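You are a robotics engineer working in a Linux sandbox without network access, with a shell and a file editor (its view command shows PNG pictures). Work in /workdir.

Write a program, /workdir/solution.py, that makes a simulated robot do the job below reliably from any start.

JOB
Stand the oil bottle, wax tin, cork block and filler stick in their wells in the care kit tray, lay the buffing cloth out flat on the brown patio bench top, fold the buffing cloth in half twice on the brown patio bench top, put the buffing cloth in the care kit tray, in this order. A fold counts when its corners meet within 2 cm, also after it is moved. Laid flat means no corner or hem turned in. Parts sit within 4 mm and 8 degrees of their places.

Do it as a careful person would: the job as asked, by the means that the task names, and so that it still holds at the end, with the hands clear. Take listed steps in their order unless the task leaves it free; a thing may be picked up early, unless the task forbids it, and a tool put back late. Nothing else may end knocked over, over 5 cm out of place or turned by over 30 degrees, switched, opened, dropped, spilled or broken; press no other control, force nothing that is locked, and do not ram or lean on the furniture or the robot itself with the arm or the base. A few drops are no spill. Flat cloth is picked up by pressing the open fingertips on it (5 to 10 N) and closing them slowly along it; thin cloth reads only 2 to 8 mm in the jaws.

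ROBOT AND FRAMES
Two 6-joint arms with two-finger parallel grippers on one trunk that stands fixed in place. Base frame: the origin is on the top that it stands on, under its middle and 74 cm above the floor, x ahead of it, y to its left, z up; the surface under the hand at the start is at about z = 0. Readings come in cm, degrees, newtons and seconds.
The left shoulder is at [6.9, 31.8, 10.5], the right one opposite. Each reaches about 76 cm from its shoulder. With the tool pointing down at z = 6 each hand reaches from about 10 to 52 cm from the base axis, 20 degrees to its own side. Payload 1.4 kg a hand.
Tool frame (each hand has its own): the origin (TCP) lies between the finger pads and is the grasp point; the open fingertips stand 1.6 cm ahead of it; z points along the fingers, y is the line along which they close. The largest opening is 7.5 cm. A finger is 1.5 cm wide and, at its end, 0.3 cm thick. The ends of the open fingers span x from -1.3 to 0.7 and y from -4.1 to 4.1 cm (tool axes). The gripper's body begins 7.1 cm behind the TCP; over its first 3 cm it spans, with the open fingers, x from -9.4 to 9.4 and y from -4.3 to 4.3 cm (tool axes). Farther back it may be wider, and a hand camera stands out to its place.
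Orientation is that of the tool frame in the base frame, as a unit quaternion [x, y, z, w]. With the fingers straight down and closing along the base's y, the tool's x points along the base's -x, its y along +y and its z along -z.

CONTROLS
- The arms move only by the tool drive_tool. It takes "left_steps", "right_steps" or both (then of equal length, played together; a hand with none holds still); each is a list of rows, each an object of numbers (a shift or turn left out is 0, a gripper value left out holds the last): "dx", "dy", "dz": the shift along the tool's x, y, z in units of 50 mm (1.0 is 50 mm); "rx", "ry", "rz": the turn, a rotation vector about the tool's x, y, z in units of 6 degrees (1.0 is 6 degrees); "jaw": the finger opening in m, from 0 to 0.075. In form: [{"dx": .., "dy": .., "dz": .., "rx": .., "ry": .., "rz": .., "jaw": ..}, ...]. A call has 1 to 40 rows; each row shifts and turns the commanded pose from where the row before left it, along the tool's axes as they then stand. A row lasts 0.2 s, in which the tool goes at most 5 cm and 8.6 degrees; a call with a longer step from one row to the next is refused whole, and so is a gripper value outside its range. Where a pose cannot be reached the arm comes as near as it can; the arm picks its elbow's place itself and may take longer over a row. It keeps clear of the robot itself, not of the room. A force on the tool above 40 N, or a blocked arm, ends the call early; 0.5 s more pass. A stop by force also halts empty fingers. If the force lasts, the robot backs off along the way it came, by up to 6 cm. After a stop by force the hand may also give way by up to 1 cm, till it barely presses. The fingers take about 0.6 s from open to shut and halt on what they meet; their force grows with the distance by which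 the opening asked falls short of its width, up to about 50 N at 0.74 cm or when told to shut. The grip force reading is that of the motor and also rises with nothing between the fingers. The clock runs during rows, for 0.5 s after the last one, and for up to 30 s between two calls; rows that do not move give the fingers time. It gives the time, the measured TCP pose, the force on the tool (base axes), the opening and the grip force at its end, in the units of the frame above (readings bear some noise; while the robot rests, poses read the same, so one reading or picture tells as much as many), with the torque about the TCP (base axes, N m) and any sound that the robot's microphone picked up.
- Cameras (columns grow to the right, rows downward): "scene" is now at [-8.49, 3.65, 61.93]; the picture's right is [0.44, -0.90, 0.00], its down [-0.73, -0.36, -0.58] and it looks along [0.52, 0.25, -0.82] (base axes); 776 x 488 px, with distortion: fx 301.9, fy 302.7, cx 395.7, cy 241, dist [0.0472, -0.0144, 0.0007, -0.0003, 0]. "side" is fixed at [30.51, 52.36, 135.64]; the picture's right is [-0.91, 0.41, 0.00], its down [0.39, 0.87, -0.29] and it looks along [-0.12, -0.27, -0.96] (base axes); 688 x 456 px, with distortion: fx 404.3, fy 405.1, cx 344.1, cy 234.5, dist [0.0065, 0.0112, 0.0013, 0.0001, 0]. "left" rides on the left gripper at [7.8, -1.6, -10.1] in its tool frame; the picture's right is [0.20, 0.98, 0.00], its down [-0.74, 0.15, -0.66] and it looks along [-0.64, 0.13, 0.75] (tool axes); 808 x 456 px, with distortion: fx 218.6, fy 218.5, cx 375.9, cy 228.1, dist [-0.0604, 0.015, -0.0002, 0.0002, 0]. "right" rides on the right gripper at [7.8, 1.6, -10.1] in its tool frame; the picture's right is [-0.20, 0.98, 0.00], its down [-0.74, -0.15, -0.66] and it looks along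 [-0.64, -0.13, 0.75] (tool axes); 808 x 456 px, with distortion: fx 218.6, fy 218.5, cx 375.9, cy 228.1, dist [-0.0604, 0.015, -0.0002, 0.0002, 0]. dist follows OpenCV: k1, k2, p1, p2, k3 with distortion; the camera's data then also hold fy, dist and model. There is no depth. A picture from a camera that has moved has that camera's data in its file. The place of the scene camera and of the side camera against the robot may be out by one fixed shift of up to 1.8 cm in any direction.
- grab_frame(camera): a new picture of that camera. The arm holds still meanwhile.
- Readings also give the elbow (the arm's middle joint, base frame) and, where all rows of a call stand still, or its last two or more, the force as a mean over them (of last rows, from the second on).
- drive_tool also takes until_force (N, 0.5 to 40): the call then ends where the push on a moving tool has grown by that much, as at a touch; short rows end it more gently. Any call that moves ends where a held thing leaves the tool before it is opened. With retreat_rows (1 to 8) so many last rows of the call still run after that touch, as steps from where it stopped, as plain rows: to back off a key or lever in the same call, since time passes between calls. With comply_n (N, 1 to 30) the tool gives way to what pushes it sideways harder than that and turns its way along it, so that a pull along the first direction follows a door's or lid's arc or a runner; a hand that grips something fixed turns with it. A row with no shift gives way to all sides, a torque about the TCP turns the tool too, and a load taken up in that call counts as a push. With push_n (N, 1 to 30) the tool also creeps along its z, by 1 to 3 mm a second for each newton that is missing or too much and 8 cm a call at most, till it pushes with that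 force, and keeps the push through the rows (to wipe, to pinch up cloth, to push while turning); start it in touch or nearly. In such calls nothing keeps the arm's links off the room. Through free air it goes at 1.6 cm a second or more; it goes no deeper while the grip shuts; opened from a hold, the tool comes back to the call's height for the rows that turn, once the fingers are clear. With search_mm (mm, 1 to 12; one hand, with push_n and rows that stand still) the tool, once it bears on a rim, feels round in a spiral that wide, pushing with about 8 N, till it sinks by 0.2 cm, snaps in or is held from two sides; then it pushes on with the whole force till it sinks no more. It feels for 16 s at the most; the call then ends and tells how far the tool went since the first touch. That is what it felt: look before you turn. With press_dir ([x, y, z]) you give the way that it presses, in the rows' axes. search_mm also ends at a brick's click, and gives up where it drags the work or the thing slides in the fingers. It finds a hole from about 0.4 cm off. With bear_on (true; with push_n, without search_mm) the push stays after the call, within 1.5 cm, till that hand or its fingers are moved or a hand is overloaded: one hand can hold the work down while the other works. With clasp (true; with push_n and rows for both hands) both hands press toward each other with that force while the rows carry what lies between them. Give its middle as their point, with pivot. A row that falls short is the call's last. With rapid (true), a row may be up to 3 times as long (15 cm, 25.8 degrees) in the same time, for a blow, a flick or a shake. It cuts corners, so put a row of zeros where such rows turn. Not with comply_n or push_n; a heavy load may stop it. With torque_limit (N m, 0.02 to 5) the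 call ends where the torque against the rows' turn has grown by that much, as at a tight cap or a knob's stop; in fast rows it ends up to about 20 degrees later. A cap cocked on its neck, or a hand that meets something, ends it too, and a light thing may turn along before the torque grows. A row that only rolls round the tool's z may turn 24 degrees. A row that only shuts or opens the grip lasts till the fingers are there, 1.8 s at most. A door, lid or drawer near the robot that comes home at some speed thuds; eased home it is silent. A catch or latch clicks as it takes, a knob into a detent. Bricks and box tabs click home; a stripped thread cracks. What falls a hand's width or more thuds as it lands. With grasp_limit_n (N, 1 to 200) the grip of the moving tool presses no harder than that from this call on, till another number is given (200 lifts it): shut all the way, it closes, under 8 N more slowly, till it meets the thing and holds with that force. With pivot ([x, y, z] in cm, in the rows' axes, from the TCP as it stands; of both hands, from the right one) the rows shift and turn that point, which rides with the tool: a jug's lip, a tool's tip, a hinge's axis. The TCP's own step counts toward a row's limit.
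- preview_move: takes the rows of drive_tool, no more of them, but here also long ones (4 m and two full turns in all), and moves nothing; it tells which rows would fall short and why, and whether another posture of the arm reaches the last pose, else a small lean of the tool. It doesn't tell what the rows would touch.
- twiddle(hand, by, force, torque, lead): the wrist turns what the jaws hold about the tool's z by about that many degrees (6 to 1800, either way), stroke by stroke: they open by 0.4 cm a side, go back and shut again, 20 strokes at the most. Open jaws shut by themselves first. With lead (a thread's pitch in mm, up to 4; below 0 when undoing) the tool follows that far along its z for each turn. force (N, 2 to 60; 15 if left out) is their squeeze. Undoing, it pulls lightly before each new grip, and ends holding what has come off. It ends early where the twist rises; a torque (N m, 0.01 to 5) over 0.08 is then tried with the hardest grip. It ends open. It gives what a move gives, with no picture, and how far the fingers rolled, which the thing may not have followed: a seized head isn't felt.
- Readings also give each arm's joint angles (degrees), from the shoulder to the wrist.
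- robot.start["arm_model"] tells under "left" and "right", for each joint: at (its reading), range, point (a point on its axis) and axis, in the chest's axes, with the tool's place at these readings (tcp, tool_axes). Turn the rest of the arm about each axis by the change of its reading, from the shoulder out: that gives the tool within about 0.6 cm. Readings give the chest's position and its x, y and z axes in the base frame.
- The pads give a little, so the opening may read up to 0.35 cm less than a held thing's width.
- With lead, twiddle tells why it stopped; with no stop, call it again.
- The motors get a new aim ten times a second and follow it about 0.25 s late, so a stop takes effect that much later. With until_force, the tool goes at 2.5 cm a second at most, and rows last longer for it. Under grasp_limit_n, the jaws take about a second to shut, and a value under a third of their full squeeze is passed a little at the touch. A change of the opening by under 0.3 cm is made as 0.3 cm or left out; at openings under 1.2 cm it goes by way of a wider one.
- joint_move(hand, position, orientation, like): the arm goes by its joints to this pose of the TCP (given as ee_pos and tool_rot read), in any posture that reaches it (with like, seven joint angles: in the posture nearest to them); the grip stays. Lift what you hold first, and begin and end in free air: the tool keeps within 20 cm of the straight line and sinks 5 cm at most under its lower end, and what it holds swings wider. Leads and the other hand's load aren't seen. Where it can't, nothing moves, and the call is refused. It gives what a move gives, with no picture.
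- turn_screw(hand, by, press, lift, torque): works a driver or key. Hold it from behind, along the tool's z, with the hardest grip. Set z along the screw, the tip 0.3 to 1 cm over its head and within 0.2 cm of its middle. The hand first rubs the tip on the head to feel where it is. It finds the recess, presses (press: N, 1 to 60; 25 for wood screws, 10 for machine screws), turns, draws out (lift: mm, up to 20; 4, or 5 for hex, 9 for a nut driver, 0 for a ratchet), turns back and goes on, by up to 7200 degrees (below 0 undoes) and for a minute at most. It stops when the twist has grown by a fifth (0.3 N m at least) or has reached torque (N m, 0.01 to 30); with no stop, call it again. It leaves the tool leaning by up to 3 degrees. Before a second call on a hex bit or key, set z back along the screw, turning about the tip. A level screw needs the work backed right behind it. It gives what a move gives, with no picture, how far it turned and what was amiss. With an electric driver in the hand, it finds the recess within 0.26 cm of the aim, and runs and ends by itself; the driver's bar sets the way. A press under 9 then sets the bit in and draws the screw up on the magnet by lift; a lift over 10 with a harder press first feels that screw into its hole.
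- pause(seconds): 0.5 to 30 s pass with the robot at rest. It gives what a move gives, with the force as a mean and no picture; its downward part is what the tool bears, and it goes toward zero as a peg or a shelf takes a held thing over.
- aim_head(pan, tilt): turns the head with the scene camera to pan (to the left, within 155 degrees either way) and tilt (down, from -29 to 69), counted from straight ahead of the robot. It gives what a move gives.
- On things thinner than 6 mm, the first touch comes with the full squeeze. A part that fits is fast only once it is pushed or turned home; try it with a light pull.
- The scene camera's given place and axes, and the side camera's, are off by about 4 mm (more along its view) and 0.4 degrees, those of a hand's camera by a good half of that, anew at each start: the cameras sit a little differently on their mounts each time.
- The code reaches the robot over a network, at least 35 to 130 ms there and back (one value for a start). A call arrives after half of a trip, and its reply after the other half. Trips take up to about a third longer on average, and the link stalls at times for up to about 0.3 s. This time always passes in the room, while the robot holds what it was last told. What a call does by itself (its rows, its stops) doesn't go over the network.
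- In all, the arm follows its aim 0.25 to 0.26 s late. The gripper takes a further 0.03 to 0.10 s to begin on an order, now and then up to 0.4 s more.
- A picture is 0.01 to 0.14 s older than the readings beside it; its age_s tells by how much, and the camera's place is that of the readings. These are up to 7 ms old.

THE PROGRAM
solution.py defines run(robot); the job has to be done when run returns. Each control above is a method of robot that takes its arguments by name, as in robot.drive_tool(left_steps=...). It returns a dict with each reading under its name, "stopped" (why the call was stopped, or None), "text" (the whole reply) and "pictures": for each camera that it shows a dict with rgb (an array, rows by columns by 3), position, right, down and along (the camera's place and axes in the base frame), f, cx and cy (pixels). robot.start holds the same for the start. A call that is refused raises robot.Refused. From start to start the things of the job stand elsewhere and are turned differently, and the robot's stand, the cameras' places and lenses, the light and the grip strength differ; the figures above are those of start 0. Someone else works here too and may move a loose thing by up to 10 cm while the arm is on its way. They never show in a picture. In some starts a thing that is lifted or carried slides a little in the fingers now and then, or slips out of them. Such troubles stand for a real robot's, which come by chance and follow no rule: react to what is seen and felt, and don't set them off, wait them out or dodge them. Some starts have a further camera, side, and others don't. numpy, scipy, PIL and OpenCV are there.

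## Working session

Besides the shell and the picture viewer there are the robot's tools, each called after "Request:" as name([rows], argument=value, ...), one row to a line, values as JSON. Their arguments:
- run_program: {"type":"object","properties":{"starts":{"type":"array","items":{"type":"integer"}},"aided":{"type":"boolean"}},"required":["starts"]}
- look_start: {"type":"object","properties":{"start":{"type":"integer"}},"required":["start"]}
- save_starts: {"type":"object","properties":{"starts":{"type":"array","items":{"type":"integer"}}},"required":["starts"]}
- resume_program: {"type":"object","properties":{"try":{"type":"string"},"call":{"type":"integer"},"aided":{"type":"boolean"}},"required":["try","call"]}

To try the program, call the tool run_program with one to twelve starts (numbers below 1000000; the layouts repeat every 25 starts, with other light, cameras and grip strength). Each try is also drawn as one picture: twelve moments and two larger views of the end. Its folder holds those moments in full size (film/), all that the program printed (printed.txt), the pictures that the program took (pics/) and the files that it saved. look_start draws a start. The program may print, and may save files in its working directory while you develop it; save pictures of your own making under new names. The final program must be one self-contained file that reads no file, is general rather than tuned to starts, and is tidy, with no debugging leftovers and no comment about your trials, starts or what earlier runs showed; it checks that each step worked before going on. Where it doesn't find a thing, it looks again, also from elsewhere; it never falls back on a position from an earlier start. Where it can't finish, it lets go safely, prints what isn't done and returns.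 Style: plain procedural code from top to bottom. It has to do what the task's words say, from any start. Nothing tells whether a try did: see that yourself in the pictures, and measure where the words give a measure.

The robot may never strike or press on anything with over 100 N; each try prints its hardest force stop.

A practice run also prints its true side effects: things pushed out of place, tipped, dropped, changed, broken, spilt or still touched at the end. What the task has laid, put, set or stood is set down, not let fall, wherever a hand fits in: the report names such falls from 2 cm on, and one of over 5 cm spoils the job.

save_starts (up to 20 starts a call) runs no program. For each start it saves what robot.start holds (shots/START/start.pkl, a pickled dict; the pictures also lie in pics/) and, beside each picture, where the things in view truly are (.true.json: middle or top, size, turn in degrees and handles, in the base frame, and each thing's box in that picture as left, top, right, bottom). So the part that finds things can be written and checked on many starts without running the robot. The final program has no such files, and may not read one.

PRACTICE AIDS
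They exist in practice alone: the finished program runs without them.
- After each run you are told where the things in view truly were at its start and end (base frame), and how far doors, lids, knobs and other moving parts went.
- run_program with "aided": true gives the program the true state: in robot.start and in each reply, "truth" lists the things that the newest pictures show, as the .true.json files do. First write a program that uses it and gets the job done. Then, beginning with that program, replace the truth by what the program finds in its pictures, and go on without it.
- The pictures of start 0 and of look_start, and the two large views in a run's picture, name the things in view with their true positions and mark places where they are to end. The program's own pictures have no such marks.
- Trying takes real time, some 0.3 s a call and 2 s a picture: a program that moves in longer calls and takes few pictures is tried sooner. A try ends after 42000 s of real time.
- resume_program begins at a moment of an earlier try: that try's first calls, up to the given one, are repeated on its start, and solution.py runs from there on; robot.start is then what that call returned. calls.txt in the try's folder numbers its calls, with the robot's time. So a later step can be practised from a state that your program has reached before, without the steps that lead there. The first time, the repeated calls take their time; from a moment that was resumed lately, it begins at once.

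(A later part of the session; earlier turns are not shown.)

```bash
cd /workdir; cat dev/src/00_head.py dev/src/10_geometry.py dev/src/20_hand.py
```

```text
"""Stock the care kit tray: stand four parts in their wells, then flatten, fold and stow the cloth.

Lengths are in cm and angles in degrees, in the robot's base frame unless said otherwise.
"""
import itertools
import math
from types import SimpleNamespace

import cv2
import numpy as np
from scipy.optimize import least_squares
from scipy.spatial.transform import Rotation

HANDS = ("left", "right")
UP = np.array([0.0, 0.0, 1.0])
DOWN = np.diag([-1.0, 1.0, -1.0])

# The arms: pan, shoulder, elbow, wrist pitch, wrist side and roll.
ARM_BASE = {"left": np.array([6.0, 30.0, 10.5]), "right": np.array([6.0, -30.0, 10.5])}
SHOULDER_OUT, UPPER_ARM, WRIST_LINK = 2.0, 26.4, 7.4
FOREARM = np.array([24.5, 0.0, 6.0])
TOOL_OFFSET = np.array([4.4, 0.0, 16.63])
FINGERTIP = np.array([0.1, 0.0, 1.6])
JOINT_LOW = np.array([-148.0, -88.0, -68.0, -178.0, -88.0, -118.0])
JOINT_HIGH = np.array([148.0, 118.0, 57.0, -2.0, 88.0, 118.0])
FRICTION_LAG = np.array([0.37, 1.12, 0.86, 0.78, 0.7, 0.74])
STIFFNESS = np.array([80.0, 80.0, 80.0, 10.0, 10.0, 10.0])
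# How far out an arm may be: its joints' zeros, its base's place, and its camera's place and aim.
ERROR_SPREAD = np.array([1.5, 1.5, 2.0, 2.5, 2.5, 4.0] + [2.0] * 3 + [0.15] * 3 + [0.3] * 3)
# Tool poses from which a hand's camera sees the tray: offset from the tray, pitch, side tilt and roll.
CALIBRATION_VIEWS = {
    "left": (((0, 4, 20), 22, 0, 0), ((12, -4, 19), 27, 0, 0), ((8, 8, 19), 22, 0, -40),
             ((-2, -12, 20), 25, 0, 50), ((-6, 0, 18), 15, 20, 0)),
    "right": (((0, -14, 22), 35, 0, 0), ((-10, -14, 20), 22, 0, 0), ((-12, -8, 22), 30, 0, -40),
              ((6, -20, 20), 27, 0, 50), ((6, -24, 24), 35, 30, 40)),
}

# The tray, in its own frame: the origin is under its middle, x points to the rack with the wells.
TRAY_HALF, TRAY_HEIGHT, TRAY_FLOOR, RACK_TOP = (16.5, 12.8), 3.6, 0.6, 2.3
BAY_CENTRE, BAY_HALF = np.array([-3.93, 0.0]), (11.94, 12.17)
RACK_CENTRE, RACK_HALF = np.array([12.2, 0.0]), (3.67, 12.17)
TRAY_WALLS = (((-16.19, 0), (0.31, 12.8)), ((8.27, 0), (0.26, 12.8)), ((16.19, 0), (0.31, 12.8)),
              ((0, -12.49), (16.5, 0.31)), ((0, 12.49), (16.5, 0.31)))

# Colours against the bench's, as logarithms (brightness when lit from above, red over green, green over blue),
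# and how loosely they hold: steel mirrors what is round it.
AMBER, BROWN, BLACK = (-0.1, 0.2, 0.3, 1), (-0.1, 0.02, 0.13, 1), (-0.35, -0.25, -0.25, 1)
STEEL, YELLOW, CORK = (0.15, -0.22, -0.12, 2.2), (0.31, -0.07, 0.7, 1), (0.25, -0.03, 0.11, 1)
GREY, GREEN, ORANGE = (0.5, -0.19, -0.17, 1), (0.1, -0.3, -0.16, 1), (0.24, 0.02, 0.16, 1)
SHADE = np.array([-0.75, 0.07, 0.06])
# The parts in the order of the job. A size is a radius or two half sides; grip is how far above the foot
# the fingers end; sure is the score from which a sighting counts.
# A profile runs from the foot to the top's middle: share of the size, height, colour from there on.
PARTS = (
    SimpleNamespace(name="oil bottle", size=(1.95,), height=10.4, grip=4.0, sure=0.95, well=(2.08,), seat=np.array([12.28, -8.85]),
                    profile=((1, 0, BROWN), (1, 7.25, AMBER), (0.59, 8.55, BLACK), (0.59, 10.4, BLACK), (0, 10.4, None))),
    SimpleNamespace(name="wax tin", size=(2.7,), height=3.8, grip=2.05, sure=1.0, well=(2.83,), seat=np.array([12.28, -2.23]),
                    profile=((1, 0, STEEL), (1, 3.8, None), (0.91, 3.8, YELLOW), (0, 3.8, None))),
    SimpleNamespace(name="cork block", size=(2.8, 1.8), height=3.8, grip=2.05, sure=1.25, well=(2.95, 1.95), seat=np.array([12.28, 5.02]),
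                    profile=((1, 0, CORK), (1, 3.8, CORK), (0, 3.8, None))),
    SimpleNamespace(name="filler stick", size=(0.9,), height=6.8, grip=4.3, sure=1.05, well=(1.03,), seat=np.array([12.28, 9.84]),
                    profile=((1, 0, GREY), (1, 2.0, GREEN), (1, 4.35, ORANGE), (1, 6.8, ORANGE), (0, 6.8, None))),
)
GRIP_FORCE, GRIP_SLACK, RELEASE_SLACK = 40.0, 2.4, 1.0
CLOTH_SIDE, FOLDED_SIDE, PINCH_OPENING, RIDGE_OPENING = 35.0, 16.8, 4.0, 4.4
# --------------------------------------------------------------------------- geometry


def rot(vector):
    """Rotation matrix of a rotation vector in degrees."""
    return cv2.Rodrigues(np.radians(np.asarray(vector, float)))[0]


def rotvec(matrix):
    """Rotation vector, in degrees, of a rotation matrix."""
    return np.degrees(cv2.Rodrigues(np.ascontiguousarray(matrix, float))[0].ravel())


def rot_x(angle):
    c, s = math.cos(math.radians(angle)), math.sin(math.radians(angle))
    return np.array([[1, 0, 0], [0, c, -s], [0, s, c]])


def rot_y(angle):
    c, s = math.cos(math.radians(angle)), math.sin(math.radians(angle))
    return np.array([[c, 0, s], [0, 1, 0], [-s, 0, c]])


def rot_z(angle):
    c, s = math.cos(math.radians(angle)), math.sin(math.radians(angle))
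    return np.array([[c, -s, 0], [s, c, 0], [0, 0, 1]])


def attitude(yaw, pitch=0.0):
    """Tool axes with level jaws, the fingers tipped from straight down towards the heading yaw."""
    return rot_z(yaw) @ rot_y(-pitch) @ DOWN


def norm(vector):
    return float(np.linalg.norm(vector))


def unit(vector):
    return np.asarray(vector, float) / max(norm(vector), 1e-9)


def heading(vector):
    return math.degrees(math.atan2(vector[1], vector[0]))


def direction(angle):
    return np.array([math.cos(math.radians(angle)), math.sin(math.radians(angle))])


def wrap(angle, period=360.0):
    return (angle + period / 2) % period - period / 2


def at_height(point, z):
    return np.array([point[0], point[1], z], float)


def compose(a, b):
    """Poses are pairs of position and axes; this is pose b, given in frame a, in a's parent frame."""
    return a[0] + a[1] @ b[0], a[1] @ b[1]


def invert(pose):
    return -pose[1].T @ pose[0], pose[1].T


def nudge(pose, change):
    """The pose shifted by change[:3] and turned by change[3:], both in the parent's axes."""
    return pose[0] + change[:3], rot(change[3:6]) @ pose[1]


def blend(a, b, share):
    return a[0] + (b[0] - a[0]) * share, a[1] @ rot(rotvec(a[1].T @ b[1]) * share)


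def place_points(pose, points):
    return np.asarray(points) @ pose[1].T + pose[0]


def grid_points(xs, ys, cell, z=0.0):
    """A level grid of points; x grows with the rows and y with the columns."""
    x, y = np.mgrid[xs[0]:xs[1] + cell / 2:cell, ys[0]:ys[1] + cell / 2:cell]
    return np.stack([x, y, np.full(x.shape, float(z))], -1)


# --------------------------------------------------------------------------- arm model


def tip_pose(point, axes):
    """The tool's pose with the fingertips at a point."""
    return np.asarray(point, float) - axes @ FINGERTIP, axes


def tip_of(pose):
    return pose[0] + pose[1] @ FINGERTIP


def chain(hand, q):
    """Elbow, wrist and tool pose for the joint angles (all zero: upper arm upright, tool down)."""
    axes = rot_z(q[0])
    point = ARM_BASE[hand] + axes[:, 0] * SHOULDER_OUT
    axes = axes @ rot_y(q[1])
    elbow = point + axes[:, 2] * UPPER_ARM
    axes = axes @ rot_y(q[2])
    wrist = elbow + axes @ FOREARM
    axes = axes @ rot_y(q[3])
    point = wrist - axes[:, 2] * WRIST_LINK
    axes = axes @ rot_x(q[4]) @ rot_z(q[5]) @ DOWN
    return elbow, wrist, (point + axes @ TOOL_OFFSET, axes)


def forward(hand, q):
    return chain(hand, q)[2]


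def inverse(hand, pose):
    """Joint angles for a tool pose, or None beyond the arm's length."""
    point = pose[0] - pose[1] @ TOOL_OFFSET - ARM_BASE[hand]
    pan = heading(point)
    m = rot_z(-pan) @ pose[1] @ DOWN
    pitch = math.atan2(m[0, 2], m[2, 2])
    out = math.hypot(point[0], point[1]) - SHOULDER_OUT + WRIST_LINK * math.sin(pitch)
    up = point[2] + WRIST_LINK * math.cos(pitch)
    fore = math.hypot(FOREARM[0], FOREARM[2])
    cosine = (out ** 2 + up ** 2 - UPPER_ARM ** 2 - fore ** 2) / (2 * UPPER_ARM * fore)
    if abs(cosine) > 1:
        return None
    bend = math.acos(cosine)
    shoulder = math.atan2(out, up) - math.atan2(fore * math.sin(bend), UPPER_ARM + fore * cosine)
    elbow = bend - math.atan2(FOREARM[0], FOREARM[2])
    side, roll = -math.asin(max(-1.0, min(1.0, m[1, 2]))), math.atan2(m[1, 0], m[1, 1])
    return np.r_[pan, np.degrees([shoulder, elbow, pitch - shoulder - elbow, side, roll])]


def true_pose(job, hand, q, errors=None):
    """Where the tool really is at these joint readings, by the calibration."""
    errors = job.errors[hand] if errors is None else errors
    position, axes = forward(hand, q + errors[:6])
    return position + errors[6:9], axes


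def camera_pose(job, hand, q, errors=None):
    errors = job.errors[hand] if errors is None else errors
    return compose(true_pose(job, hand, q, errors), nudge(job.mount[hand], errors[9:15]))


def joint_low(height):
    """The joints' lower limits for a tool at this height; high up, the arm mustn't be quite stretched."""
    return JOINT_LOW + (0, 0, np.clip((height - 14) / 2.5, 0, 12), 0, 0, 0)


def joints_for(job, hand, pose, margin=2.5):
    """The joint readings at which the tool really has this pose, or None if it can't get there."""
    q = inverse(hand, (pose[0] - job.errors[hand][6:9], pose[1]))
    if q is None:
        return None
    q = q - job.errors[hand][:6]
    return q if np.all(q > joint_low(pose[0][2]) + margin) and np.all(q < JOINT_HIGH - margin) else None


# --------------------------------------------------------------------------- cameras


def given_pose(picture):
    u, _, v = np.linalg.svd(np.array([picture["right"], picture["down"], picture["along"]]).T)
    return np.array(picture["position"], float), u @ v


def make_view(picture):
    """A picture with its lens and its camera's pose."""
    return SimpleNamespace(
        rgb=np.ascontiguousarray(picture["rgb"]), pose=given_pose(picture), given=given_pose(picture),
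        focal=np.array([picture["f"], picture.get("fy", picture["f"])]),
        centre=np.array([picture["cx"], picture["cy"]]),
        dist=np.array(picture.get("dist", np.zeros(5)), float), hidden=np.zeros(picture["rgb"].shape[:2], bool))


def project(view, points, pose=None):
    """Pixel positions of points; those behind the camera land far outside the picture."""
    position, axes = pose or view.pose
    local = (np.asarray(points, float) - position) @ axes
    depth = np.maximum(local[..., 2], 1e-3)
    x, y = local[..., 0] / depth, local[..., 1] / depth
    k1, k2, p1, p2, k3 = view.dist
    r2 = np.minimum(x * x + y * y, 4 if k2 < 0 else 9)
    gain = 1 + r2 * (k1 + r2 * (k2 + r2 * k3))
    u = x * gain + 2 * p1 * x * y + p2 * (r2 + 2 * x * x)
    v = y * gain + 2 * p2 * x * y + p1 * (r2 + 2 * y * y)
    return np.stack([u, v], -1) * view.focal + view.centre


def rays(view, pixels):
    pixels = np.asarray(pixels, float)
    matrix = np.array([[view.focal[0], 0, view.centre[0]], [0, view.focal[1], view.centre[1]], [0, 0, 1]])
    flat = cv2.undistortPointsIter(pixels.reshape(-1, 1, 2), matrix, view.dist, None, None, (3, 30, 1e-5))
    return np.concatenate([flat.reshape(pixels.shape), np.ones(pixels.shape[:-1] + (1,))], -1) @ view.pose[1].T


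def on_plane(view, pixels, z):
    """The points at height z that the pixels show."""
    ray = rays(view, pixels)
    return view.pose[0] + ray * ((z - view.pose[0][2]) / np.minimum(ray[..., 2], -1e-3))[..., None]


def sample(image, pixels, outside=0.0):
    """Interpolated values of a float image at an array of pixel positions."""
    pixels = np.asarray(pixels, np.float32)
    count = pixels.size // 2
    flat = np.zeros((count // 1024 + 1, 1024, 2), np.float32)
    flat.reshape(-1, 2)[:count] = np.clip(pixels.reshape(-1, 2), -1e4, 1e4)
    values = cv2.remap(image, flat, None, cv2.INTER_LINEAR, borderValue=(outside,) * 3)
    return values.reshape(-1, *image.shape[2:])[:count].reshape(pixels.shape[:-1] + image.shape[2:])


def visible(view, pixels):
    """Which pixels lie in the picture and aren't behind the robot's own hand."""
    return sample(view.hidden.astype(np.float32), pixels, 1.0) < 0.01


def smooth(view, sigma):
    return cv2.GaussianBlur(view.rgb.astype(np.float32), (0, 0), sigma)


def find_edges(view, image, points, tangents, normals, signs, reach):
    """Search across each model edge for the step in the image that it should make.

    The image rises along the normal where the sign is 1 and falls where it is -1; with several
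    channels, the strongest step of any kind counts. Gives the indices of the edges that were found,
    their pixels and the unit normals in the picture.
    """
    pixels = project(view, points)
    along = project(view, points + 0.02 * tangents) - pixels
    across = np.c_[-along[:, 1], along[:, 0]] / (np.linalg.norm(along, axis=1)[:, None] + 1e-12)
    across *= np.sign(((project(view, points + 0.02 * normals) - pixels) * across).sum(1))[:, None]
    usable = np.flatnonzero((signs != 0) & visible(view, pixels + 3 * across) & visible(view, pixels - 3 * across))
    offsets = np.arange(-reach - 0.5, reach + 0.51, 0.25)
    profile = sample(image, pixels[usable, None] + offsets[:, None] * across[usable, None])
    slope = profile[:, 4:] - profile[:, :-4]
    slope = np.linalg.norm(slope, axis=2) if slope.ndim == 3 else slope * signs[usable, None]
    offsets = offsets[2:-2]
    best = np.argmax(slope * np.exp(-0.5 * (offsets / reach) ** 2), axis=1)
    inner, row = np.clip(best, 1, len(offsets) - 2), np.arange(len(usable))
    before, peak, after = slope[row, inner - 1], slope[row, inner], slope[row, inner + 1]
    shift = offsets[inner] + 0.25 * np.clip((before - after) / (2 * (before - 2 * peak + after) - 1e-6), -1, 1)
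    good = (best == inner) & (peak > 2)
    found = usable[good]
    return found, pixels[found] + shift[good, None] * across[found], across[found]
# --------------------------------------------------------------------------- the hand's shape


def box_corners(xs, ys, zs):
    return np.array([(x, y, z) for x in xs for y in ys for z in zs], float)


def finger_corners(side, opening):
    """The corners of a finger in the tool's frame: four at its tip, then four at its root."""
    inner = side * opening / 2
    return np.r_[box_corners((-1.2, 0.6), (inner, inner + side * 0.35), (1.6,)),
                 box_corners((-6.2, 1.8), (inner, inner + side * 2.1), (-6.6,))]


def hide_hand(view, mount, opening):
    """Mark the pixels that show the camera's own gripper."""
    body = box_corners((-9.4, 1.2), (-6.0, 6.0), (-7.1, -9.0))
    mask = np.zeros(view.hidden.shape, np.uint8)
    for corners in (finger_corners(1, opening), finger_corners(-1, opening), body):
        cv2.fillConvexPoly(mask, cv2.convexHull(project(view, corners, mount).astype(np.int32)), 1)
    view.hidden = cv2.dilate(mask, np.ones((17, 17))) > 0
    view.hidden[int(project(view, body, mount)[:, 1].min()) + 40:] = True


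def hand_points(job, hand, opening):
    """Points all over the fingers, what they hold, the gripper's body and its camera, in the tool's frame."""
    points = [job.load[hand], box_corners(np.linspace(-9.4, 1.2, 7), np.linspace(-4.8, 4.8, 7), (-7.1, -10.0, -13.0)),
              box_corners((-8.0, -4.4, -0.8), (-3.5, 0.0, 3.5), (-16.0, -19.0)),
              job.mount[hand][0] + box_corners(*[(-1.7, 0.0, 1.7)] * 3)]
    for side in (-1, 1):
        tip, root = finger_corners(side, opening).reshape(2, 4, 3)
        for share in np.linspace(0, 1, 8):
            level = tip + (root - tip) * share
            points += [level, (level[:2] + level[2:]) / 2]
    return np.concatenate(points)


def distance_to(thing, points):
    """How far points are from a thing: a cylinder or a box, with its pose at the middle of its foot."""
    local = (points - thing.pose[0]) @ thing.pose[1]
    if len(thing.size) == 1:
        beyond = np.stack([np.linalg.norm(local[..., :2], axis=-1) - thing.size[0],
                           np.abs(local[..., 2] - thing.height / 2) - thing.height / 2], -1)
    else:
        beyond = np.abs(local) - (*thing.size, thing.height)
    return np.linalg.norm(np.maximum(beyond, 0), axis=-1) + np.minimum(beyond.max(-1), 0)


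def obstacles(job):
    """The camera's pole, the arms' feet, the tray's walls and the parts as far as they are known, these with a berth."""
    things = [SimpleNamespace(pose=(at_height(centre, 0), np.eye(3)), size=(radius,), height=height) for centre, radius, height in (
        ((0, 0), 2.5, 70.0), ((0, 0), 5.0, 14.0), (ARM_BASE["left"], 6.1, 17.0), (ARM_BASE["right"], 6.1, 17.0))]
    things += [SimpleNamespace(pose=compose(job.tray, (at_height(centre, 0), np.eye(3))), size=half, height=TRAY_HEIGHT)
               for centre, half in TRAY_WALLS if job.tray]
    return things + [SimpleNamespace(pose=job.places[part.name], size=np.add(part.size, 0.4), height=part.height + 0.5)
                     for part in PARTS if part.name in job.places]


def wrist_motor(q, pose):
    """The middle of the motor that stands out from the wrist."""
    return place_points(pose, -TOOL_OFFSET) + rot_z(q[0]) @ rot_y(sum(q[1:4])) @ (5.6, 0, -0.9)


def clearance(job, hand, poses, opening):
    """The least distance between the hand and the things around, for each of these poses."""
    points = hand_points(job, hand, opening)
    may_touch = (points[:, 2] > -3) & (np.arange(len(points)) >= len(job.load[hand]))
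    points = np.array([place_points(pose, points) for pose in poses])
    joints = [inverse(hand, pose) for pose in poses]
    motors = np.array([pose[0] + 30 * UP if q is None else wrist_motor(q, pose) for q, pose in zip(joints, poses)])
    return np.min([points[:, ~may_touch, 2].min(1)] + [np.minimum(distance_to(thing, points).min(1), distance_to(thing, motors) - 3.4)
                                                       for thing in obstacles(job)], axis=0)


def arm_gap(job, q):
    """The room between the two arms at these joint angles, each taken as a string of balls."""
    radii, clouds = np.r_[[5.0] * 7, 7.0, 6.5, 5.5, [4.5] * 3, 3.7, 4.2, 4.2, 4.0, 3.7, 2.6, 2.2], []
    for hand in HANDS:
        elbow, wrist, pose = chain(hand, q[hand])
        gripper = [(-4.4, 0, -16.6), (-4.4, 0, -12.1), (-4.4, 0, -8.1), (-2, 0, -4.1), (0, 0, 0), job.mount[hand][0]]
        clouds.append(np.r_[np.linspace(ARM_BASE[hand] + SHOULDER_OUT * rot_z(q[hand][0])[:, 0], elbow, 7),
                            np.linspace(elbow, wrist, 7)[1:], [wrist_motor(q[hand], pose)], place_points(pose, gripper)])
    return (np.linalg.norm(clouds[0][:, None] - clouds[1], axis=-1) - radii[:, None] - radii).min()
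```

```bash
cd /workdir; cat dev/src/40_motion.py dev/src/50_looking.py; cat dev/dbg.py dev/x_all.py
```

```text
# --------------------------------------------------------------------------- moving


class Trouble(Exception):
    """A step didn't go as planned; its text says how."""


def read_pose(reading, hand):
    return np.array(reading[hand + "_ee_pos"], float), Rotation.from_quat(reading[hand + "_tool_rot"]).as_matrix()


def note(job, reading):
    """Keep the readings of a reply."""
    job.reading = reading
    for hand, side in zip(HANDS, (-1, 1)):
        j = reading[hand + "_joint angles"]
        job.q[hand] = np.array([side * j[0], j[1], j[3] - 90, j[4] - 90, -side * (j[5] - 90), -side * j[6]])


def tool(job, hand):
    return true_pose(job, hand, job.q[hand])


def width(job, hand):
    return job.reading[hand + "_width"]


def reachable(job, hand, pose):
    return joints_for(job, hand, pose) is not None


def row_between(a, b):
    shift, turn = a[1].T @ (b[0] - a[0]) / 5, rotvec(a[1].T @ b[1]) / 6
    return dict(zip(("dx", "dy", "dz", "rx", "ry", "rz"), np.r_[shift, turn].tolist()))


def steps_between(a, b, step, turn):
    return max(norm(b[0] - a[0]) / step, norm(rotvec(a[1].T @ b[1])) / turn)


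def drive(job, rows, **options):
    """Play rows; a call that is stopped or falls short leaves the arms commanded to where they are."""
    try:
        note(job, job.robot.drive_tool(**{hand + "_steps": steps for hand, steps in rows.items()}, **options))
    except job.robot.Refused as refusal:
        raise Trouble(refusal)
    problem = job.reading["stopped"] or next((line for line in job.reading["text"].splitlines() if "out of reach" in line), None)
    if problem:
        job.command.update({hand: read_pose(job.reading, hand) for hand in (HANDS if job.reading["stopped"] else rows)})
        raise Trouble(problem)


def send(job, commands, jaws=None, **options):
    """Play equally long lists of commanded poses, splitting the steps that are too long for a row.

    jaws gives a hand's opening, or a list of openings for its steps.
    """
    rows = {hand: [] for hand in commands}
    openings = {hand: np.atleast_1d(opening) for hand, opening in (jaws or {}).items()}
    for k, poses in enumerate(zip(*commands.values())):
        pieces = 1 + int(max(steps_between(job.command[hand], pose, 4.8, 8.3) for hand, pose in zip(commands, poses)))
        for hand, pose in zip(commands, poses):
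            between = [blend(job.command[hand], pose, piece / pieces) for piece in range(pieces + 1)]
            rows[hand] += [row_between(a, b) for a, b in zip(between, between[1:])]
            job.command[hand] = pose
            if k < len(openings.get(hand, ())):
                rows[hand][-pieces]["jaw"] = min(float(openings[hand][k]), 7.5) / 100
    for first in range(0, len(next(iter(rows.values()))), 40):
        drive(job, {hand: rows[hand][first:first + 40] for hand in rows}, **options)


def give(hand, q, force):
    """How far the soft joints give way when the fingertips bear down with a force."""
    tips = [tip_of(forward(hand, q + 0.1 * step))[2] for step in np.r_[np.zeros((1, 6)), np.eye(6)]]
    return np.degrees(force * np.degrees((np.array(tips[1:]) - tips[0]) / 0.1) / 100 / STIFFNESS)


def keeps_apart(job, paths, apart=1.2):
    """Whether the arms stay that far apart along these paths, or at least come no nearer than they are."""
    least = min(apart, arm_gap(job, job.q) - 0.3)
    return all(arm_gap(job, {**job.q, **dict(zip(paths, step))}) > least for step in zip(*paths.values()))


def follow(job, paths, jaws=None, forces=None, apart=1.2, **options):
    """Take the joints through equally long paths, each command leading by the joint's friction.

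    forces tells for each hand and step how hard the fingertips are to bear down.
    """
    if not keeps_apart(job, paths, apart):
        raise Trouble("the arms would meet")
    commands = {}
    for hand, path in paths.items():
        previous, commanded = job.q[hand], inverse(hand, job.command[hand])
        lead = 0 if commanded is None else np.clip(commanded - previous, -FRICTION_LAG, FRICTION_LAG)
        commands[hand] = []
        for k, q in enumerate(path):
            aim = q - give(hand, q, forces[hand][k]) if forces else q
            moves = np.abs(aim - previous) > 0.04
            lead, previous = np.where(moves, np.sign(aim - previous) * FRICTION_LAG, lead), np.where(moves, aim, previous)
            commands[hand].append(forward(hand, aim + lead))
    send(job, commands, jaws, **options)


def learn_drift(job, hand, q, share=0.25):
    """After a free move to these joint angles, correct what the arm is believed to be commanded to."""
    wanted, reached = forward(hand, q), forward(hand, job.q[hand])
    miss = np.r_[reached[0] - wanted[0], rotvec(reached[1] @ wanted[1].T)]
    job.command[hand] = nudge(job.command[hand], miss * max(share, 0.8 * (norm(miss[:3]) > 0.6)))
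    return norm(miss[:3])


def eased(length):
    """Shares of a way of so many full steps, with shorter steps at both ends."""
    speeds = np.r_[0.35, 0.7, np.ones(max(0, math.ceil(length - 1.8))), 0.6, 0.3] if length > 1 else np.ones(2)
    return np.cumsum(speeds) / speeds.sum()


def must_reach(job, hand, pose):
    q = joints_for(job, hand, pose, -8)
    if q is None:
        raise Trouble(f"the {hand} hand can't reach {pose[0].round(1)}")
    return np.clip(q, JOINT_LOW, JOINT_HIGH)


def glide(job, routes, step=2.5, jaws=None):
    """Move the hands in straight lines through their routes' poses, in step with each other."""
    routes = {hand: [tool(job, hand), *route] for hand, route in routes.items()}
    legs = np.max([[steps_between(a, b, step, 6) + 1e-6 for a, b in zip(route, route[1:])] for route in routes.values()], axis=0)
    marks = np.interp(eased(legs.sum()) * legs.sum(), np.r_[0, np.cumsum(legs)], np.arange(len(legs) + 1))
    places = [(min(int(mark), len(legs) - 1), mark) for mark in marks]
    follow(job, {hand: [must_reach(job, hand, blend(route[leg], route[leg + 1], mark - leg)) for leg, mark in places]
                 for hand, route in routes.items()}, jaws)


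def joint_paths(job, routes, step=3.5):
    """Paths that turn each joint evenly from one pose of a route to the next, in step with each other."""
    stops = {hand: np.array([job.q[hand], *(must_reach(job, hand, pose) for pose in route)]) for hand, route in routes.items()}
    legs = 1e-6
    for hand, qs in stops.items():
        poses = [[forward(hand, q) for q in np.linspace(a, b, 5)] for a, b in zip(qs, qs[1:])]
        legs = np.maximum(legs, [4 * max(steps_between(a, b, step, 7) for a, b in zip(leg, leg[1:])) for leg in poses])
    marks = eased(legs.sum()) * legs.sum()
    return {hand: np.array([np.interp(marks, np.r_[0, np.cumsum(legs)], joint) for joint in qs.T]).T
            for hand, qs in stops.items()}


def raised(job, hand, pose, height):
    """The pose lifted straight up till the fingertips are at least at that height."""
    tip = tip_of(pose)
    return pose if tip[2] >= height else nearest_pose(job, hand, at_height(tip, height), pose[1], joints_for(job, hand, pose))


def spare_room(job, hand, path, opening):
    """By how much a path clears everything beyond the berth that is wanted; that is less near its two ends."""
    poses = [true_pose(job, hand, q) for q in (job.q[hand], *path)]
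    tips, room = np.array([tip_of(pose) for pose in poses]), clearance(job, hand, poses, opening)
    spare = []
    for values, wanted in ((room, 2.5), (tips[:, 2], 6.0)):
        allowed = [values[end] - 0.3 + 0.4 * np.linalg.norm(tips[:, :2] - tips[end, :2], axis=1) for end in (0, -1)]
        spare.append((values - np.minimum(wanted, np.min(allowed, axis=0))).min())
    return min(spare)


def travel(job, goals, jaws=None):
    """Take the hands to their goals through free air, going as high as it takes to clear everything."""
    options = []
    for height in (0, 8, 10.5, 13, 16, 20, 25, 30):
        paths = joint_paths(job, {hand: [raised(job, hand, pose, height * share) for pose, share in (
            (tool(job, hand), 0.5), (tool(job, hand), 1), (goal, 1), (goal, 0.5), (goal, 0))] for hand, goal in goals.items()})
        options.append((min(spare_room(job, hand, path, max(width(job, hand), (jaws or {}).get(hand, 0)))
                            for hand, path in paths.items()), paths))
        if options[-1][0] >= 0:
            break
    spare, paths = max(options, key=lambda option: option[0])
    if spare < -1.2:
        raise Trouble("there is no free way for the hand")
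    if len(goals) == 2 and not keeps_apart(job, paths):
        for hand in HANDS if keeps_apart(job, {"left": paths["left"]}) else HANDS[::-1]:
            travel(job, {hand: goals[hand]}, jaws and {hand: jaws[hand]})
        return
    follow(job, paths, jaws)
    if max(learn_drift(job, hand, path[-1]) for hand, path in paths.items()) > 3.5:
        raise Trouble("a hand didn't get to its place")


def carry(job, routes, axes=None, step=2.5):
    """Move the fingertips in straight lines through points, the tools keeping as near as they can to these axes."""
    poses = {hand: [] for hand in routes}
    for hand, route in routes.items():
        start, q = tool(job, hand), job.q[hand]
        points = np.array([tip_of(start), *route], float)
        for along in np.arange(1, 3 * len(route) + 1) / 3:
            tip = np.array([np.interp(along, np.arange(len(points)), values) for values in points.T])
            wanted = blend(start, (start[0], axes[hand]), min(1.0, along / min(2, len(route))))[1] if axes else start[1]
            poses[hand].append(nearest_pose(job, hand, tip, wanted, q))
            q = must_reach(job, hand, poses[hand][-1])
    follow(job, joint_paths(job, poses, step))


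def come_to(job, goals, step=1.5):
    """Go straight to poses nearby, let the arms settle and learn how far they fall short."""
    glide(job, {hand: [pose] for hand, pose in goals.items()}, step)
    note(job, job.robot.pause(seconds=0.5))
    for hand, pose in goals.items():
        learn_drift(job, hand, must_reach(job, hand, pose), 0.5)


def set_jaws(job, openings, **options):
    """Open or shut the fingers of still hands through these lists of openings."""
    drive(job, {hand: [{"jaw": min(opening, 7.5) / 100} for opening in steps] for hand, steps in openings.items()}, **options)


def bearing(hand, point):
    return heading(point[:2] - ARM_BASE[hand][:2])


def within_reach(job, hand, pose, margin=4.0):
    """The pose, with the tool tipped outward by as little as it takes for the arm to get there."""
    axis = -rot_z(bearing(hand, pose[0]))[:, 1]
    for tip in np.arange(0, 100, 1.5):
        tipped = pose[0], rot(axis * tip) @ pose[1]
        if joints_for(job, hand, tipped, margin) is not None:
            return tipped
    raise Trouble(f"the {hand} hand can't reach {pose[0].round(1)}")


def nearest_pose(job, hand, tip, axes, q=None):
    """The pose with the fingertips at a point whose axes come as near to these as the arm allows."""
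    if joints_for(job, hand, tip_pose(tip, axes), 7) is not None:
        return tip_pose(tip, axes)
    low, high = joint_low(tip[2] + 1.6) + 7, JOINT_HIGH - 7
    q = np.array([bearing(hand, tip), 20, -10, -60, 0, 0]) if q is None else np.clip(q, low + 0.1, high - 0.1)

    def misfit(q):
        pose = true_pose(job, hand, q)
        out = (pose[0] - pose[1] @ TOOL_OFFSET - ARM_BASE[hand])[:2] @ direction(q[0])
        return np.r_[(tip_of(pose) - tip) * 60, rotvec(pose[1] @ axes.T), 30 * max(0, 5 - out)]

    pose = true_pose(job, hand, least_squares(misfit, q, bounds=(low, high), max_nfev=40, ftol=1e-4).x)
    if norm(tip_of(pose) - tip) > 0.5:
        raise Trouble(f"the {hand} hand can't reach {np.round(tip, 1)}")
    return pose


def easy_pose(job, hand, point, roll=0.0, pitch=0.0):
    """The tool at a point, tipped outward by that pitch or as much more as it takes to get there."""
    point = np.asarray(point, float)
    return within_reach(job, hand, (point, rot_z(bearing(hand, point)) @ rot_y(-pitch) @ rot_z(roll) @ DOWN))


def rest_pose(job, hand, angle=None):
    """Raised and turned outward, clear of the work and of the scene camera's view of it."""
    angle = (55 if hand == "left" else -70) if angle is None else angle
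    return easy_pose(job, hand, at_height(ARM_BASE[hand][:2] + 30 * direction(angle), 24), pitch=30)


def park(job, hands=HANDS):
    away = {hand: rest_pose(job, hand) for hand in hands if norm(rest_pose(job, hand)[0] - tool(job, hand)[0]) > 3}
    if away:
        travel(job, away)
# --------------------------------------------------------------------------- looking and calibrating


def look(job, camera):
    """A new picture, with its camera's pose corrected by the calibration."""
    view = make_view(job.robot.grab_frame(camera=camera)["pictures"][camera])
    if camera in HANDS:
        q = inverse(camera, compose(view.given, invert(job.mount[camera])))
        view.q = job.q[camera] = job.q[camera] if q is None else q
        view.pose = camera_pose(job, camera, view.q)
        hide_hand(view, job.mount[camera], width(job, camera))
    else:
        view.pose = view.given[0] + job.scene_error[:3], view.given[1] @ rot(job.scene_error[3:])
    return view


def look_towards(job, point):
    """A picture of the scene camera with the head turned to a point."""
    offset = at_height(point, 0) - job.head
    aim = np.array([heading(offset), min(65.0, math.degrees(math.atan2(-offset[2], norm(offset[:2]))))])
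    if norm(aim - job.reading["head pan, tilt"]) > 4:
        note(job, job.robot.aim_head(pan=float(aim[0]), tilt=float(aim[1])))
    return look(job, "scene")


def calibrate_scene(job, view):
    """Correct the scene camera's pose by a view of it that has been fitted to the tray."""
    job.scene_error = np.r_[view.pose[0] - view.given[0], rotvec(view.given[1].T @ view.pose[1])]


def calibrate_arm(job, hand, match=None):
    """Fit the arm's errors to all its camera's sightings of the tray, this match being the newest."""
    if match:
        keep = slice(None, None, 1 + len(match.points) // 70)
        lens = SimpleNamespace(focal=match.view.focal, centre=match.view.centre, dist=match.view.dist)
        job.sightings[hand].append((lens, match.view.q, place_points(job.tray, match.points[keep]),
                                    match.pixels[keep], match.across[keep]))
    home = np.array([0.0, 26.0, -16.0, -10.0, 0.0, 0.0])

    def misfit(errors):
        drift = true_pose(job, hand, home, errors)[0] - forward(hand, home)[0]
        return np.concatenate([errors / ERROR_SPREAD, drift / job.drift_spread] + [
            ((project(lens, points, camera_pose(job, hand, q, errors)) - pixels) * across).sum(1) / 1.2
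            for lens, q, points, pixels, across in job.sightings[hand]])

    job.errors[hand] = least_squares(misfit, job.errors[hand], loss="soft_l1", f_scale=2, max_nfev=12).x
    return true_pose(job, hand, home)[0] - forward(hand, home)[0]


def sight_tray(job, hand):
    """Take a picture with a hand's camera and, if it shows the tray well, learn from it."""
    view = look(job, hand)
    expected = view.pose
    if not job.sightings[hand]:
        aim_at_rack(view, job.tray, 45, range(-9, 10, 3))
    match = fit_to_tray(view, job.tray)
    if match and len(match.points) > 150:
        calibrate_arm(job, hand, match)
    else:
        view.pose, match = expected, None
    return view, match


def calibrate(job):
    """Find the tray, and learn from views of it how far the arms' and cameras' readings are out."""
    for point in ((38, 8), (35, -25), (30, 40), (38, 8)):
        view = look_towards(job, point)
        job.tray = spot_tray(view)
        if job.tray:
            break
    else:
        raise Trouble("the tray isn't in sight")
    for hand in HANDS:
        for offset, pitch, side, roll in CALIBRATION_VIEWS[hand]:
            point = job.tray[0] + offset
            pose = point, rot_z(bearing(hand, point)) @ rot_y(-pitch) @ rot_x(side) @ rot_z(roll) @ DOWN
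            if reachable(job, hand, pose):
                travel(job, {hand: pose})
                note(job, job.robot.pause(seconds=0.5))
                sight_tray(job, hand)
        park(job, [hand])
        if len(job.sightings[hand]) < 3:
            raise Trouble(f"the {hand} hand's camera doesn't find the tray")
        if hand == "left":
            shift = at_height(calibrate_arm(job, hand), 0)
            job.tray, job.drift_spread = (job.tray[0] - shift, job.tray[1]), 0.25
            job.sightings[hand] = [(lens, q, points - shift, *rest) for lens, q, points, *rest in job.sightings[hand]]
            job.errors[hand][6:9] -= shift
            view.pose = view.pose[0] - shift, view.pose[1]
            fit_to_tray(view, job.tray, (0.4, 0.5), (4, 3, 2))
            calibrate_scene(job, view)


def begin(robot):
    """The job's state, as the start gives it."""
    start = robot.start
    job = SimpleNamespace(
        robot=robot, q={}, command={hand: read_pose(start, hand) for hand in HANDS}, tray=None, places={}, failed_spots=[],
        head=np.array(start["pictures"]["scene"]["position"], float), scene_error=np.zeros(6), drift_spread=3.0,
        errors={hand: np.zeros(15) for hand in HANDS}, sightings={hand: [] for hand in HANDS},
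        aim=dict.fromkeys(HANDS, np.zeros(3)),
        load=dict.fromkeys(HANDS, np.zeros((0, 3))),
        mount={hand: compose(invert(read_pose(start, hand)), given_pose(start["pictures"][hand])) for hand in HANDS})
    note(job, start)
    return job


def rise_clear(job):
    """Take both hands straight up, then to their rests."""
    routes = {}
    for hand in HANDS:
        position, axes = tool(job, hand)
        routes[hand] = [within_reach(job, hand, (position + rise * UP, axes)) for rise in (2, 5, 8, 12)]
    glide(job, routes)
    follow(job, joint_paths(job, {hand: [rest_pose(job, hand)] for hand in HANDS}))
"""dev helpers: truth, logging"""
import os,sys,pickle,time,core
from core import *
np.set_printoptions(precision=2,suppress=True,linewidth=200)
def start_no(): return int(os.getcwd().split('start')[-1])
LOGF=None
def log(*a):
    global LOGF
    if LOGF is None: LOGF=open('log.txt','w')
    print(*a,file=LOGF,flush=True)
class Spy:
    """wraps robot: remembers truth, keeps pictures"""
    def __init__(s,robot): s.r=robot; s.start=robot.start; s.Refused=robot.Refused; s.truth={t['name']:t for t in robot.start.get('truth') or []}; s.n=0; s.pics=[]; s.calls=0; s.t0=time.time(); s.cmd={h:read_pose(robot.start,h) for h in HANDS}; s.moves=[]
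    def __getattr__(s,name):
        f=getattr(s.r,name)
        def g(**kw):
            r=f(**kw); s.calls+=1
            if name=='drive_tool':
                for h in HANDS:
                    if h+'_steps' not in kw: continue
                    Q=[]
                    for w in kw[h+'_steps']:
                        s.cmd[h]=compose(s.cmd[h],(5*np.array([w.get(k,0) for k in('dx','dy','dz')]),rot(6*np.array([w.get(k,0) for k in('rx','ry','rz')])))); Q.append(inverse(h,s.cmd[h]))
                    if r['stopped']: s.cmd[h]=read_pose(r,h)
                    s.moves.append((h,Q,inverse(h,read_pose(r,h)),r['stopped'],s.calls))
            if name=='grab_frame':
                s.n+=1; s.truth.update({t['name']:t for t in r.get('truth') or []}); s.seen=[t['name'] for t in r.get('truth') or []]
            elif r.get('stopped'): log('STOPPED',name,r['stopped'][:170])
            elif name=='drive_tool' and 'out of reach' in r['text']: log('SHORT',[l for l in r['text'].splitlines() if 'out of reach' in l],[np.round(r[h+'_ee_pos']).tolist() for h in HANDS],[np.round(r[h+'_joint angles']).tolist() for h in HANDS])
            return r
        return g
_look=core.look
def look(job,camera,tag=''):
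    v=_look(job,camera); v.cam=camera; v.tag=tag; v.truth=dict(job.robot.truth); v.reading={k:x for k,x in job.reading.items() if k not in('pictures','text','truth','arm_model')}; v.arms={h:job.q[h].copy() for h in HANDS}
    w=SimpleNamespace(**vars(v)); os.makedirs('v',exist_ok=True); w.file=f'v/{len(job.robot.pics):03d}.png'; cv2.imwrite(w.file,v.rgb,[cv2.IMWRITE_PNG_COMPRESSION,1]); w.rgb=None; w.hidden=np.packbits(v.hidden); w.call=job.robot.calls
    job.robot.pics.append(w); return v
core.look=look
def dump(job):
    job.trace=job.hook=None
    pickle.dump((SimpleNamespace(**{k:v for k,v in vars(job).items() if k!='robot'}),job.robot.pics),open('views.pkl','wb'))
def load(run,keep=None):
    job,V=pickle.load(open(f'/workdir/runs/{run}/views.pkl','rb')); V=[v for v in V if not keep or keep(v)]; job.trace=print
    for v in V:
        v.rgb=cv2.imread(f'/workdir/runs/{run}/{v.file}') if hasattr(v,'file') else cv2.imdecode(v.png,1); v.hidden=np.unpackbits(v.hidden)[:v.rgb[:,:,0].size].reshape(v.rgb.shape[:2])>0
    return job,V
def keep(job,name): pickle.dump(SimpleNamespace(**{k:v for k,v in vars(job).items() if k not in('robot','reading','trace','hook')}),open(f'job_{name}.pkl','wb')); log('KEEP',name,'calls',job.robot.calls,'t',job.reading['time'])
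def restore(robot,run,name):
    job=pickle.load(open(f'/workdir/runs/{run}/job_{name}.pkl','rb')); job.robot=robot; job.trace=log; job.failed_spots=[]; job.hook=lambda name:cloth(job,'h '+name); note(job,robot.start); job.load=getattr(job,'load',dict.fromkeys(HANDS,np.zeros((0,3)))); return job
def miss(job,hand,pose):
    p,R=tool(job,hand); return p-pose[0],rotvec(R@pose[1].T)
def cloth(job,tag,cam='scene'):
    look(job,cam,tag); return truth_log(job,tag)
def truth_log(job,tag):
    t=job.robot.truth['buffing cloth']; C=np.array(t['own_corners'])
    log('CLOTH',tag,'' if 'buffing cloth' in job.robot.seen else 'STALE',C.tolist(),t['lies_open'],'t',job.reading['time'],'calls',job.robot.calls)
    return C
def tag(job,name): job.robot.pics[-1].tag=name
def spread(C): return round(max(norm(a[:2]-b[:2]) for a in C for b in C),1)
def wrap_fn(name,after=None,before=None):
    f=getattr(core,name)
    def g(*a,**k):
        if before: before(*a,**k)
        r=f(*a,**k)
        if after: after(r,*a,**k)
        return r
    setattr(core,name,g); globals()[name]=g
def _take(job,shape,spots,**k):
    [v for v in job.robot.pics if v.cam=='scene'][-1].spots=spots
wrap_fn('take',before=_take)
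def _pinched(r,job,spots,*a,**k):
    for h,p in spots.items(): log('  pinch',h,tip_of(p)[:2].round(1),'yaw',round(heading(p[1][:,1])-90),'tilt',round(math.degrees(math.acos(-p[1][2,2]))),'off',(tip_of(tool(job,h))-tip_of(p)).round(1),'w',width(job,h))
wrap_fn('pinch',_pinched)
def _pressed(r,job,spots,force,*a,**k):
    log('  press',force,*[((tip_of(tool(job,h))-tip_of(p)).round(1),job.reading[h+'_force']) for h,p in spots.items()])
wrap_fn('press',_pressed)
def true_parts(job,seated=True):
    for part in PARTS:
        job.places[part.name]=compose(job.tray,(at_height(part.seat,.6),np.eye(3)))

def parts_from_truth(job):
    for part in PARTS:
        for n,t in job.robot.truth.items():
            if n.endswith(part.name): job.places[part.name]=(at_height(t['centre'],t['foot_top_z'][0]),rot_z(t['yaw']+90))
def state(job,name):
    shape=see_cloth(job); t=job.robot.truth['buffing cloth']['lies_open']; tag(job,f'{name} {t} {shape.cover:.2f}'); C=truth_log(job,name)
    if shape.cover>.7 or name[0]!='s':
        q=four_sides(shape); log('  quad',q.corners.round(1).tolist(),'sides',q.sides.round(1),'gaps',q.gaps.round(1)); shape.quad=q
    if name[0]!='s':
        D=np.linalg.norm(C[:,None]-C,axis=-1); log('  pairs',np.sort(D[np.triu_indices(4,1)]).round(1))
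    return shape,t
def guarded(f):
    def run(robot):
        import traceback
        box=[]
        try: f(Spy(robot),box)
        except Exception as e: log('FAILED',traceback.format_exc()[-900:])
        finally:
            if box: dump(box[0])
    return run
def end_job(robot,run):
    job=pickle.load(open(f'/workdir/runs/{run}/views.pkl','rb'))[0]; job.robot=robot; job.trace=log; note(job,robot.start); return job
def corners(job): return np.array(job.robot.truth['buffing cloth']['own_corners'])
def closeup(job,hand,point,tag,yaw=None,z=7):
    yaw=bearing(hand,point) if yaw is None else yaw
    p=at_height(np.array(point[:2])-3*direction(yaw),z)
    travel(job,{hand:nearest_pose(job,hand,p,attitude(yaw,10),job.q[hand])},{hand:7.5}); note(job,job.robot.pause(seconds=.5)); look(job,hand,tag); return truth_log(job,tag)
def dist(job,tag,cam='scene'):
    C=cloth(job,tag,cam); log('  d01 d12 d23 d30 d02 d13',[float(round(norm(C[i]-C[j]),1)) for i,j in ((0,1),(1,2),(2,3),(3,0),(0,2),(1,3))]); return C
def take_at(job,pts,yaws=None):
    spots={h:pinch_pose(job,h,np.array(p[:2]),(yaws or {}).get(h,0)) for h,p in pts.items()}
    travel(job,{h:above(p,4) for h,p in spots.items()},dict.fromkeys(spots,4)); pinch(job,spots); return spots
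def rapid(job,hands,offsets):
    rows={}
    for h in hands:
        base=job.command[h]; poses=[base]+[(base[0]+np.array(o[:3],float),rot(np.array(o[3:6] if len(o)>3 else (0,0,0),float))@base[1]) for o in offsets]
        rows[h]=[row_between(a,b) for a,b in zip(poses,poses[1:])]; job.command[h]=poses[-1]
    drive(job,rows,rapid=True)
def jshake(job,hands,dqs):
    rows={}
    for h in hands:
        q=inverse(h,job.command[h]); poses=[job.command[h]]+[forward(h,q+np.array(d,float)) for d in dqs]
        rows[h]=[row_between(a,b) for a,b in zip(poses,poses[1:])]; job.command[h]=poses[-1]
    t=job.reading['time']; drive(job,rows,rapid=True); log('  shake took',round(job.reading['time']-t,1),len(dqs),[l for l in job.reading['text'].split('\n') if 'reach' in l or 'stop' in l])
def variant():
    import fcntl
    with open('/workdir/dev/queue.txt','r+') as f:
        fcntl.flock(f,fcntl.LOCK_EX); L=f.read().splitlines(); f.seek(0); f.truncate(); f.write('\n'.join(L[1:]))
    log('VARIANT',L[0]); return SimpleNamespace(**eval('dict(%s)'%L[0]))
def flat108(robot,box):
    job=restore(robot,'042_start108','parts'); box.append(job)
    travel(job,{h:above(rest_pose(job,h),1) for h in HANDS})
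    return job,state(job,'s5')[0]
def pairs(job,tag,cam='scene',P=((0,1),(3,2))):
    look(job,cam,tag); C=corners(job); log('PAIRS',tag,*[(C[j]-C[i]).round(1) for i,j in P],'z',C[:,2],'tips',*[tip_of(tool(job,h)).round(1) for h in HANDS],'w',[width(job,h) for h in HANDS],'' if 'buffing cloth' in job.robot.seen else 'STALE'); return C
def move_tips(job,routes,axes,step=2.5): carry(job,routes,axes,step)
def half108(robot,box,run='052_start108'):
    job=end_job(robot,run); box.append(job); job.hook=lambda n:None
    job.command={h:read_pose(robot.start,h) for h in HANDS}
    for k in range(2): travel(job,{h:above(rest_pose(job,h),1-k) for h in HANDS})
    return job,state(job,'f1')[0]
LIMIT=[1150]
def hooks(job):
    job.trace=log; count=itertools.count()
    def hook(name,shape=None):
        if shape is None: look(job,'scene')
        t=job.robot.truth['buffing cloth']; C=np.array(t['own_corners']); D=np.sort(np.linalg.norm(C[:,None]-C,axis=-1)[np.triu_indices(4,1)]).round(1); k=next(count)
        s=f"@{k} {name} call {job.robot.calls} t {job.reading['time']:.0f} open {t['lies_open']}"+('' if 'buffing cloth' in job.robot.seen else ' STALE')
        if shape is not None:
            s+=f' cover {shape.cover:.2f}'
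            if name!='flat' or shape.cover>.75: q=four_sides(shape); s+=f' sides {q.sides.round(1)} gaps {q.gaps.round(1)}'
            pickle.dump(SimpleNamespace(**{k:v for k,v in vars(job).items() if k not in('robot','reading','trace','hook')}),open(f'job_{job.robot.calls}.pkl','wb'))
        if name!='flat': s+=f' pairs {D} w {[width(job,h) for h in HANDS]}'
        if name=='flat' and job.reading['time']>LIMIT[0]: log(s); raise KeyError('time')
        log(s); log('   C',C.tolist()); [v for v in job.robot.pics if v.cam=='scene'][-1].tag=f"{name}{k} {t['lies_open']}"
    job.hook=hook
def resume(robot,box,run,call):
    job=pickle.load(open(f'/workdir/runs/{run}/job_{call}.pkl','rb')); job.robot=robot; job.aim=getattr(job,'aim',dict.fromkeys(HANDS,np.zeros(3))); note(job,robot.start); box.append(job); hooks(job); return job
import sys; sys.path.insert(0,'/workdir/dev')
from dbg import *
@guarded
def run(robot,box):
    B=core.begin
    def begin(r): job=B(r); box.append(job); hooks(job); return job
    core.begin=begin; core.print=log
    S=core.stand_in_well
    def stand(job,part): S(job,part); log('DONE',part.name,job.reading['time'],robot.calls)
    core.stand_in_well=stand
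    core.run(robot); log('END',box[0].reading['time'],robot.calls)
```

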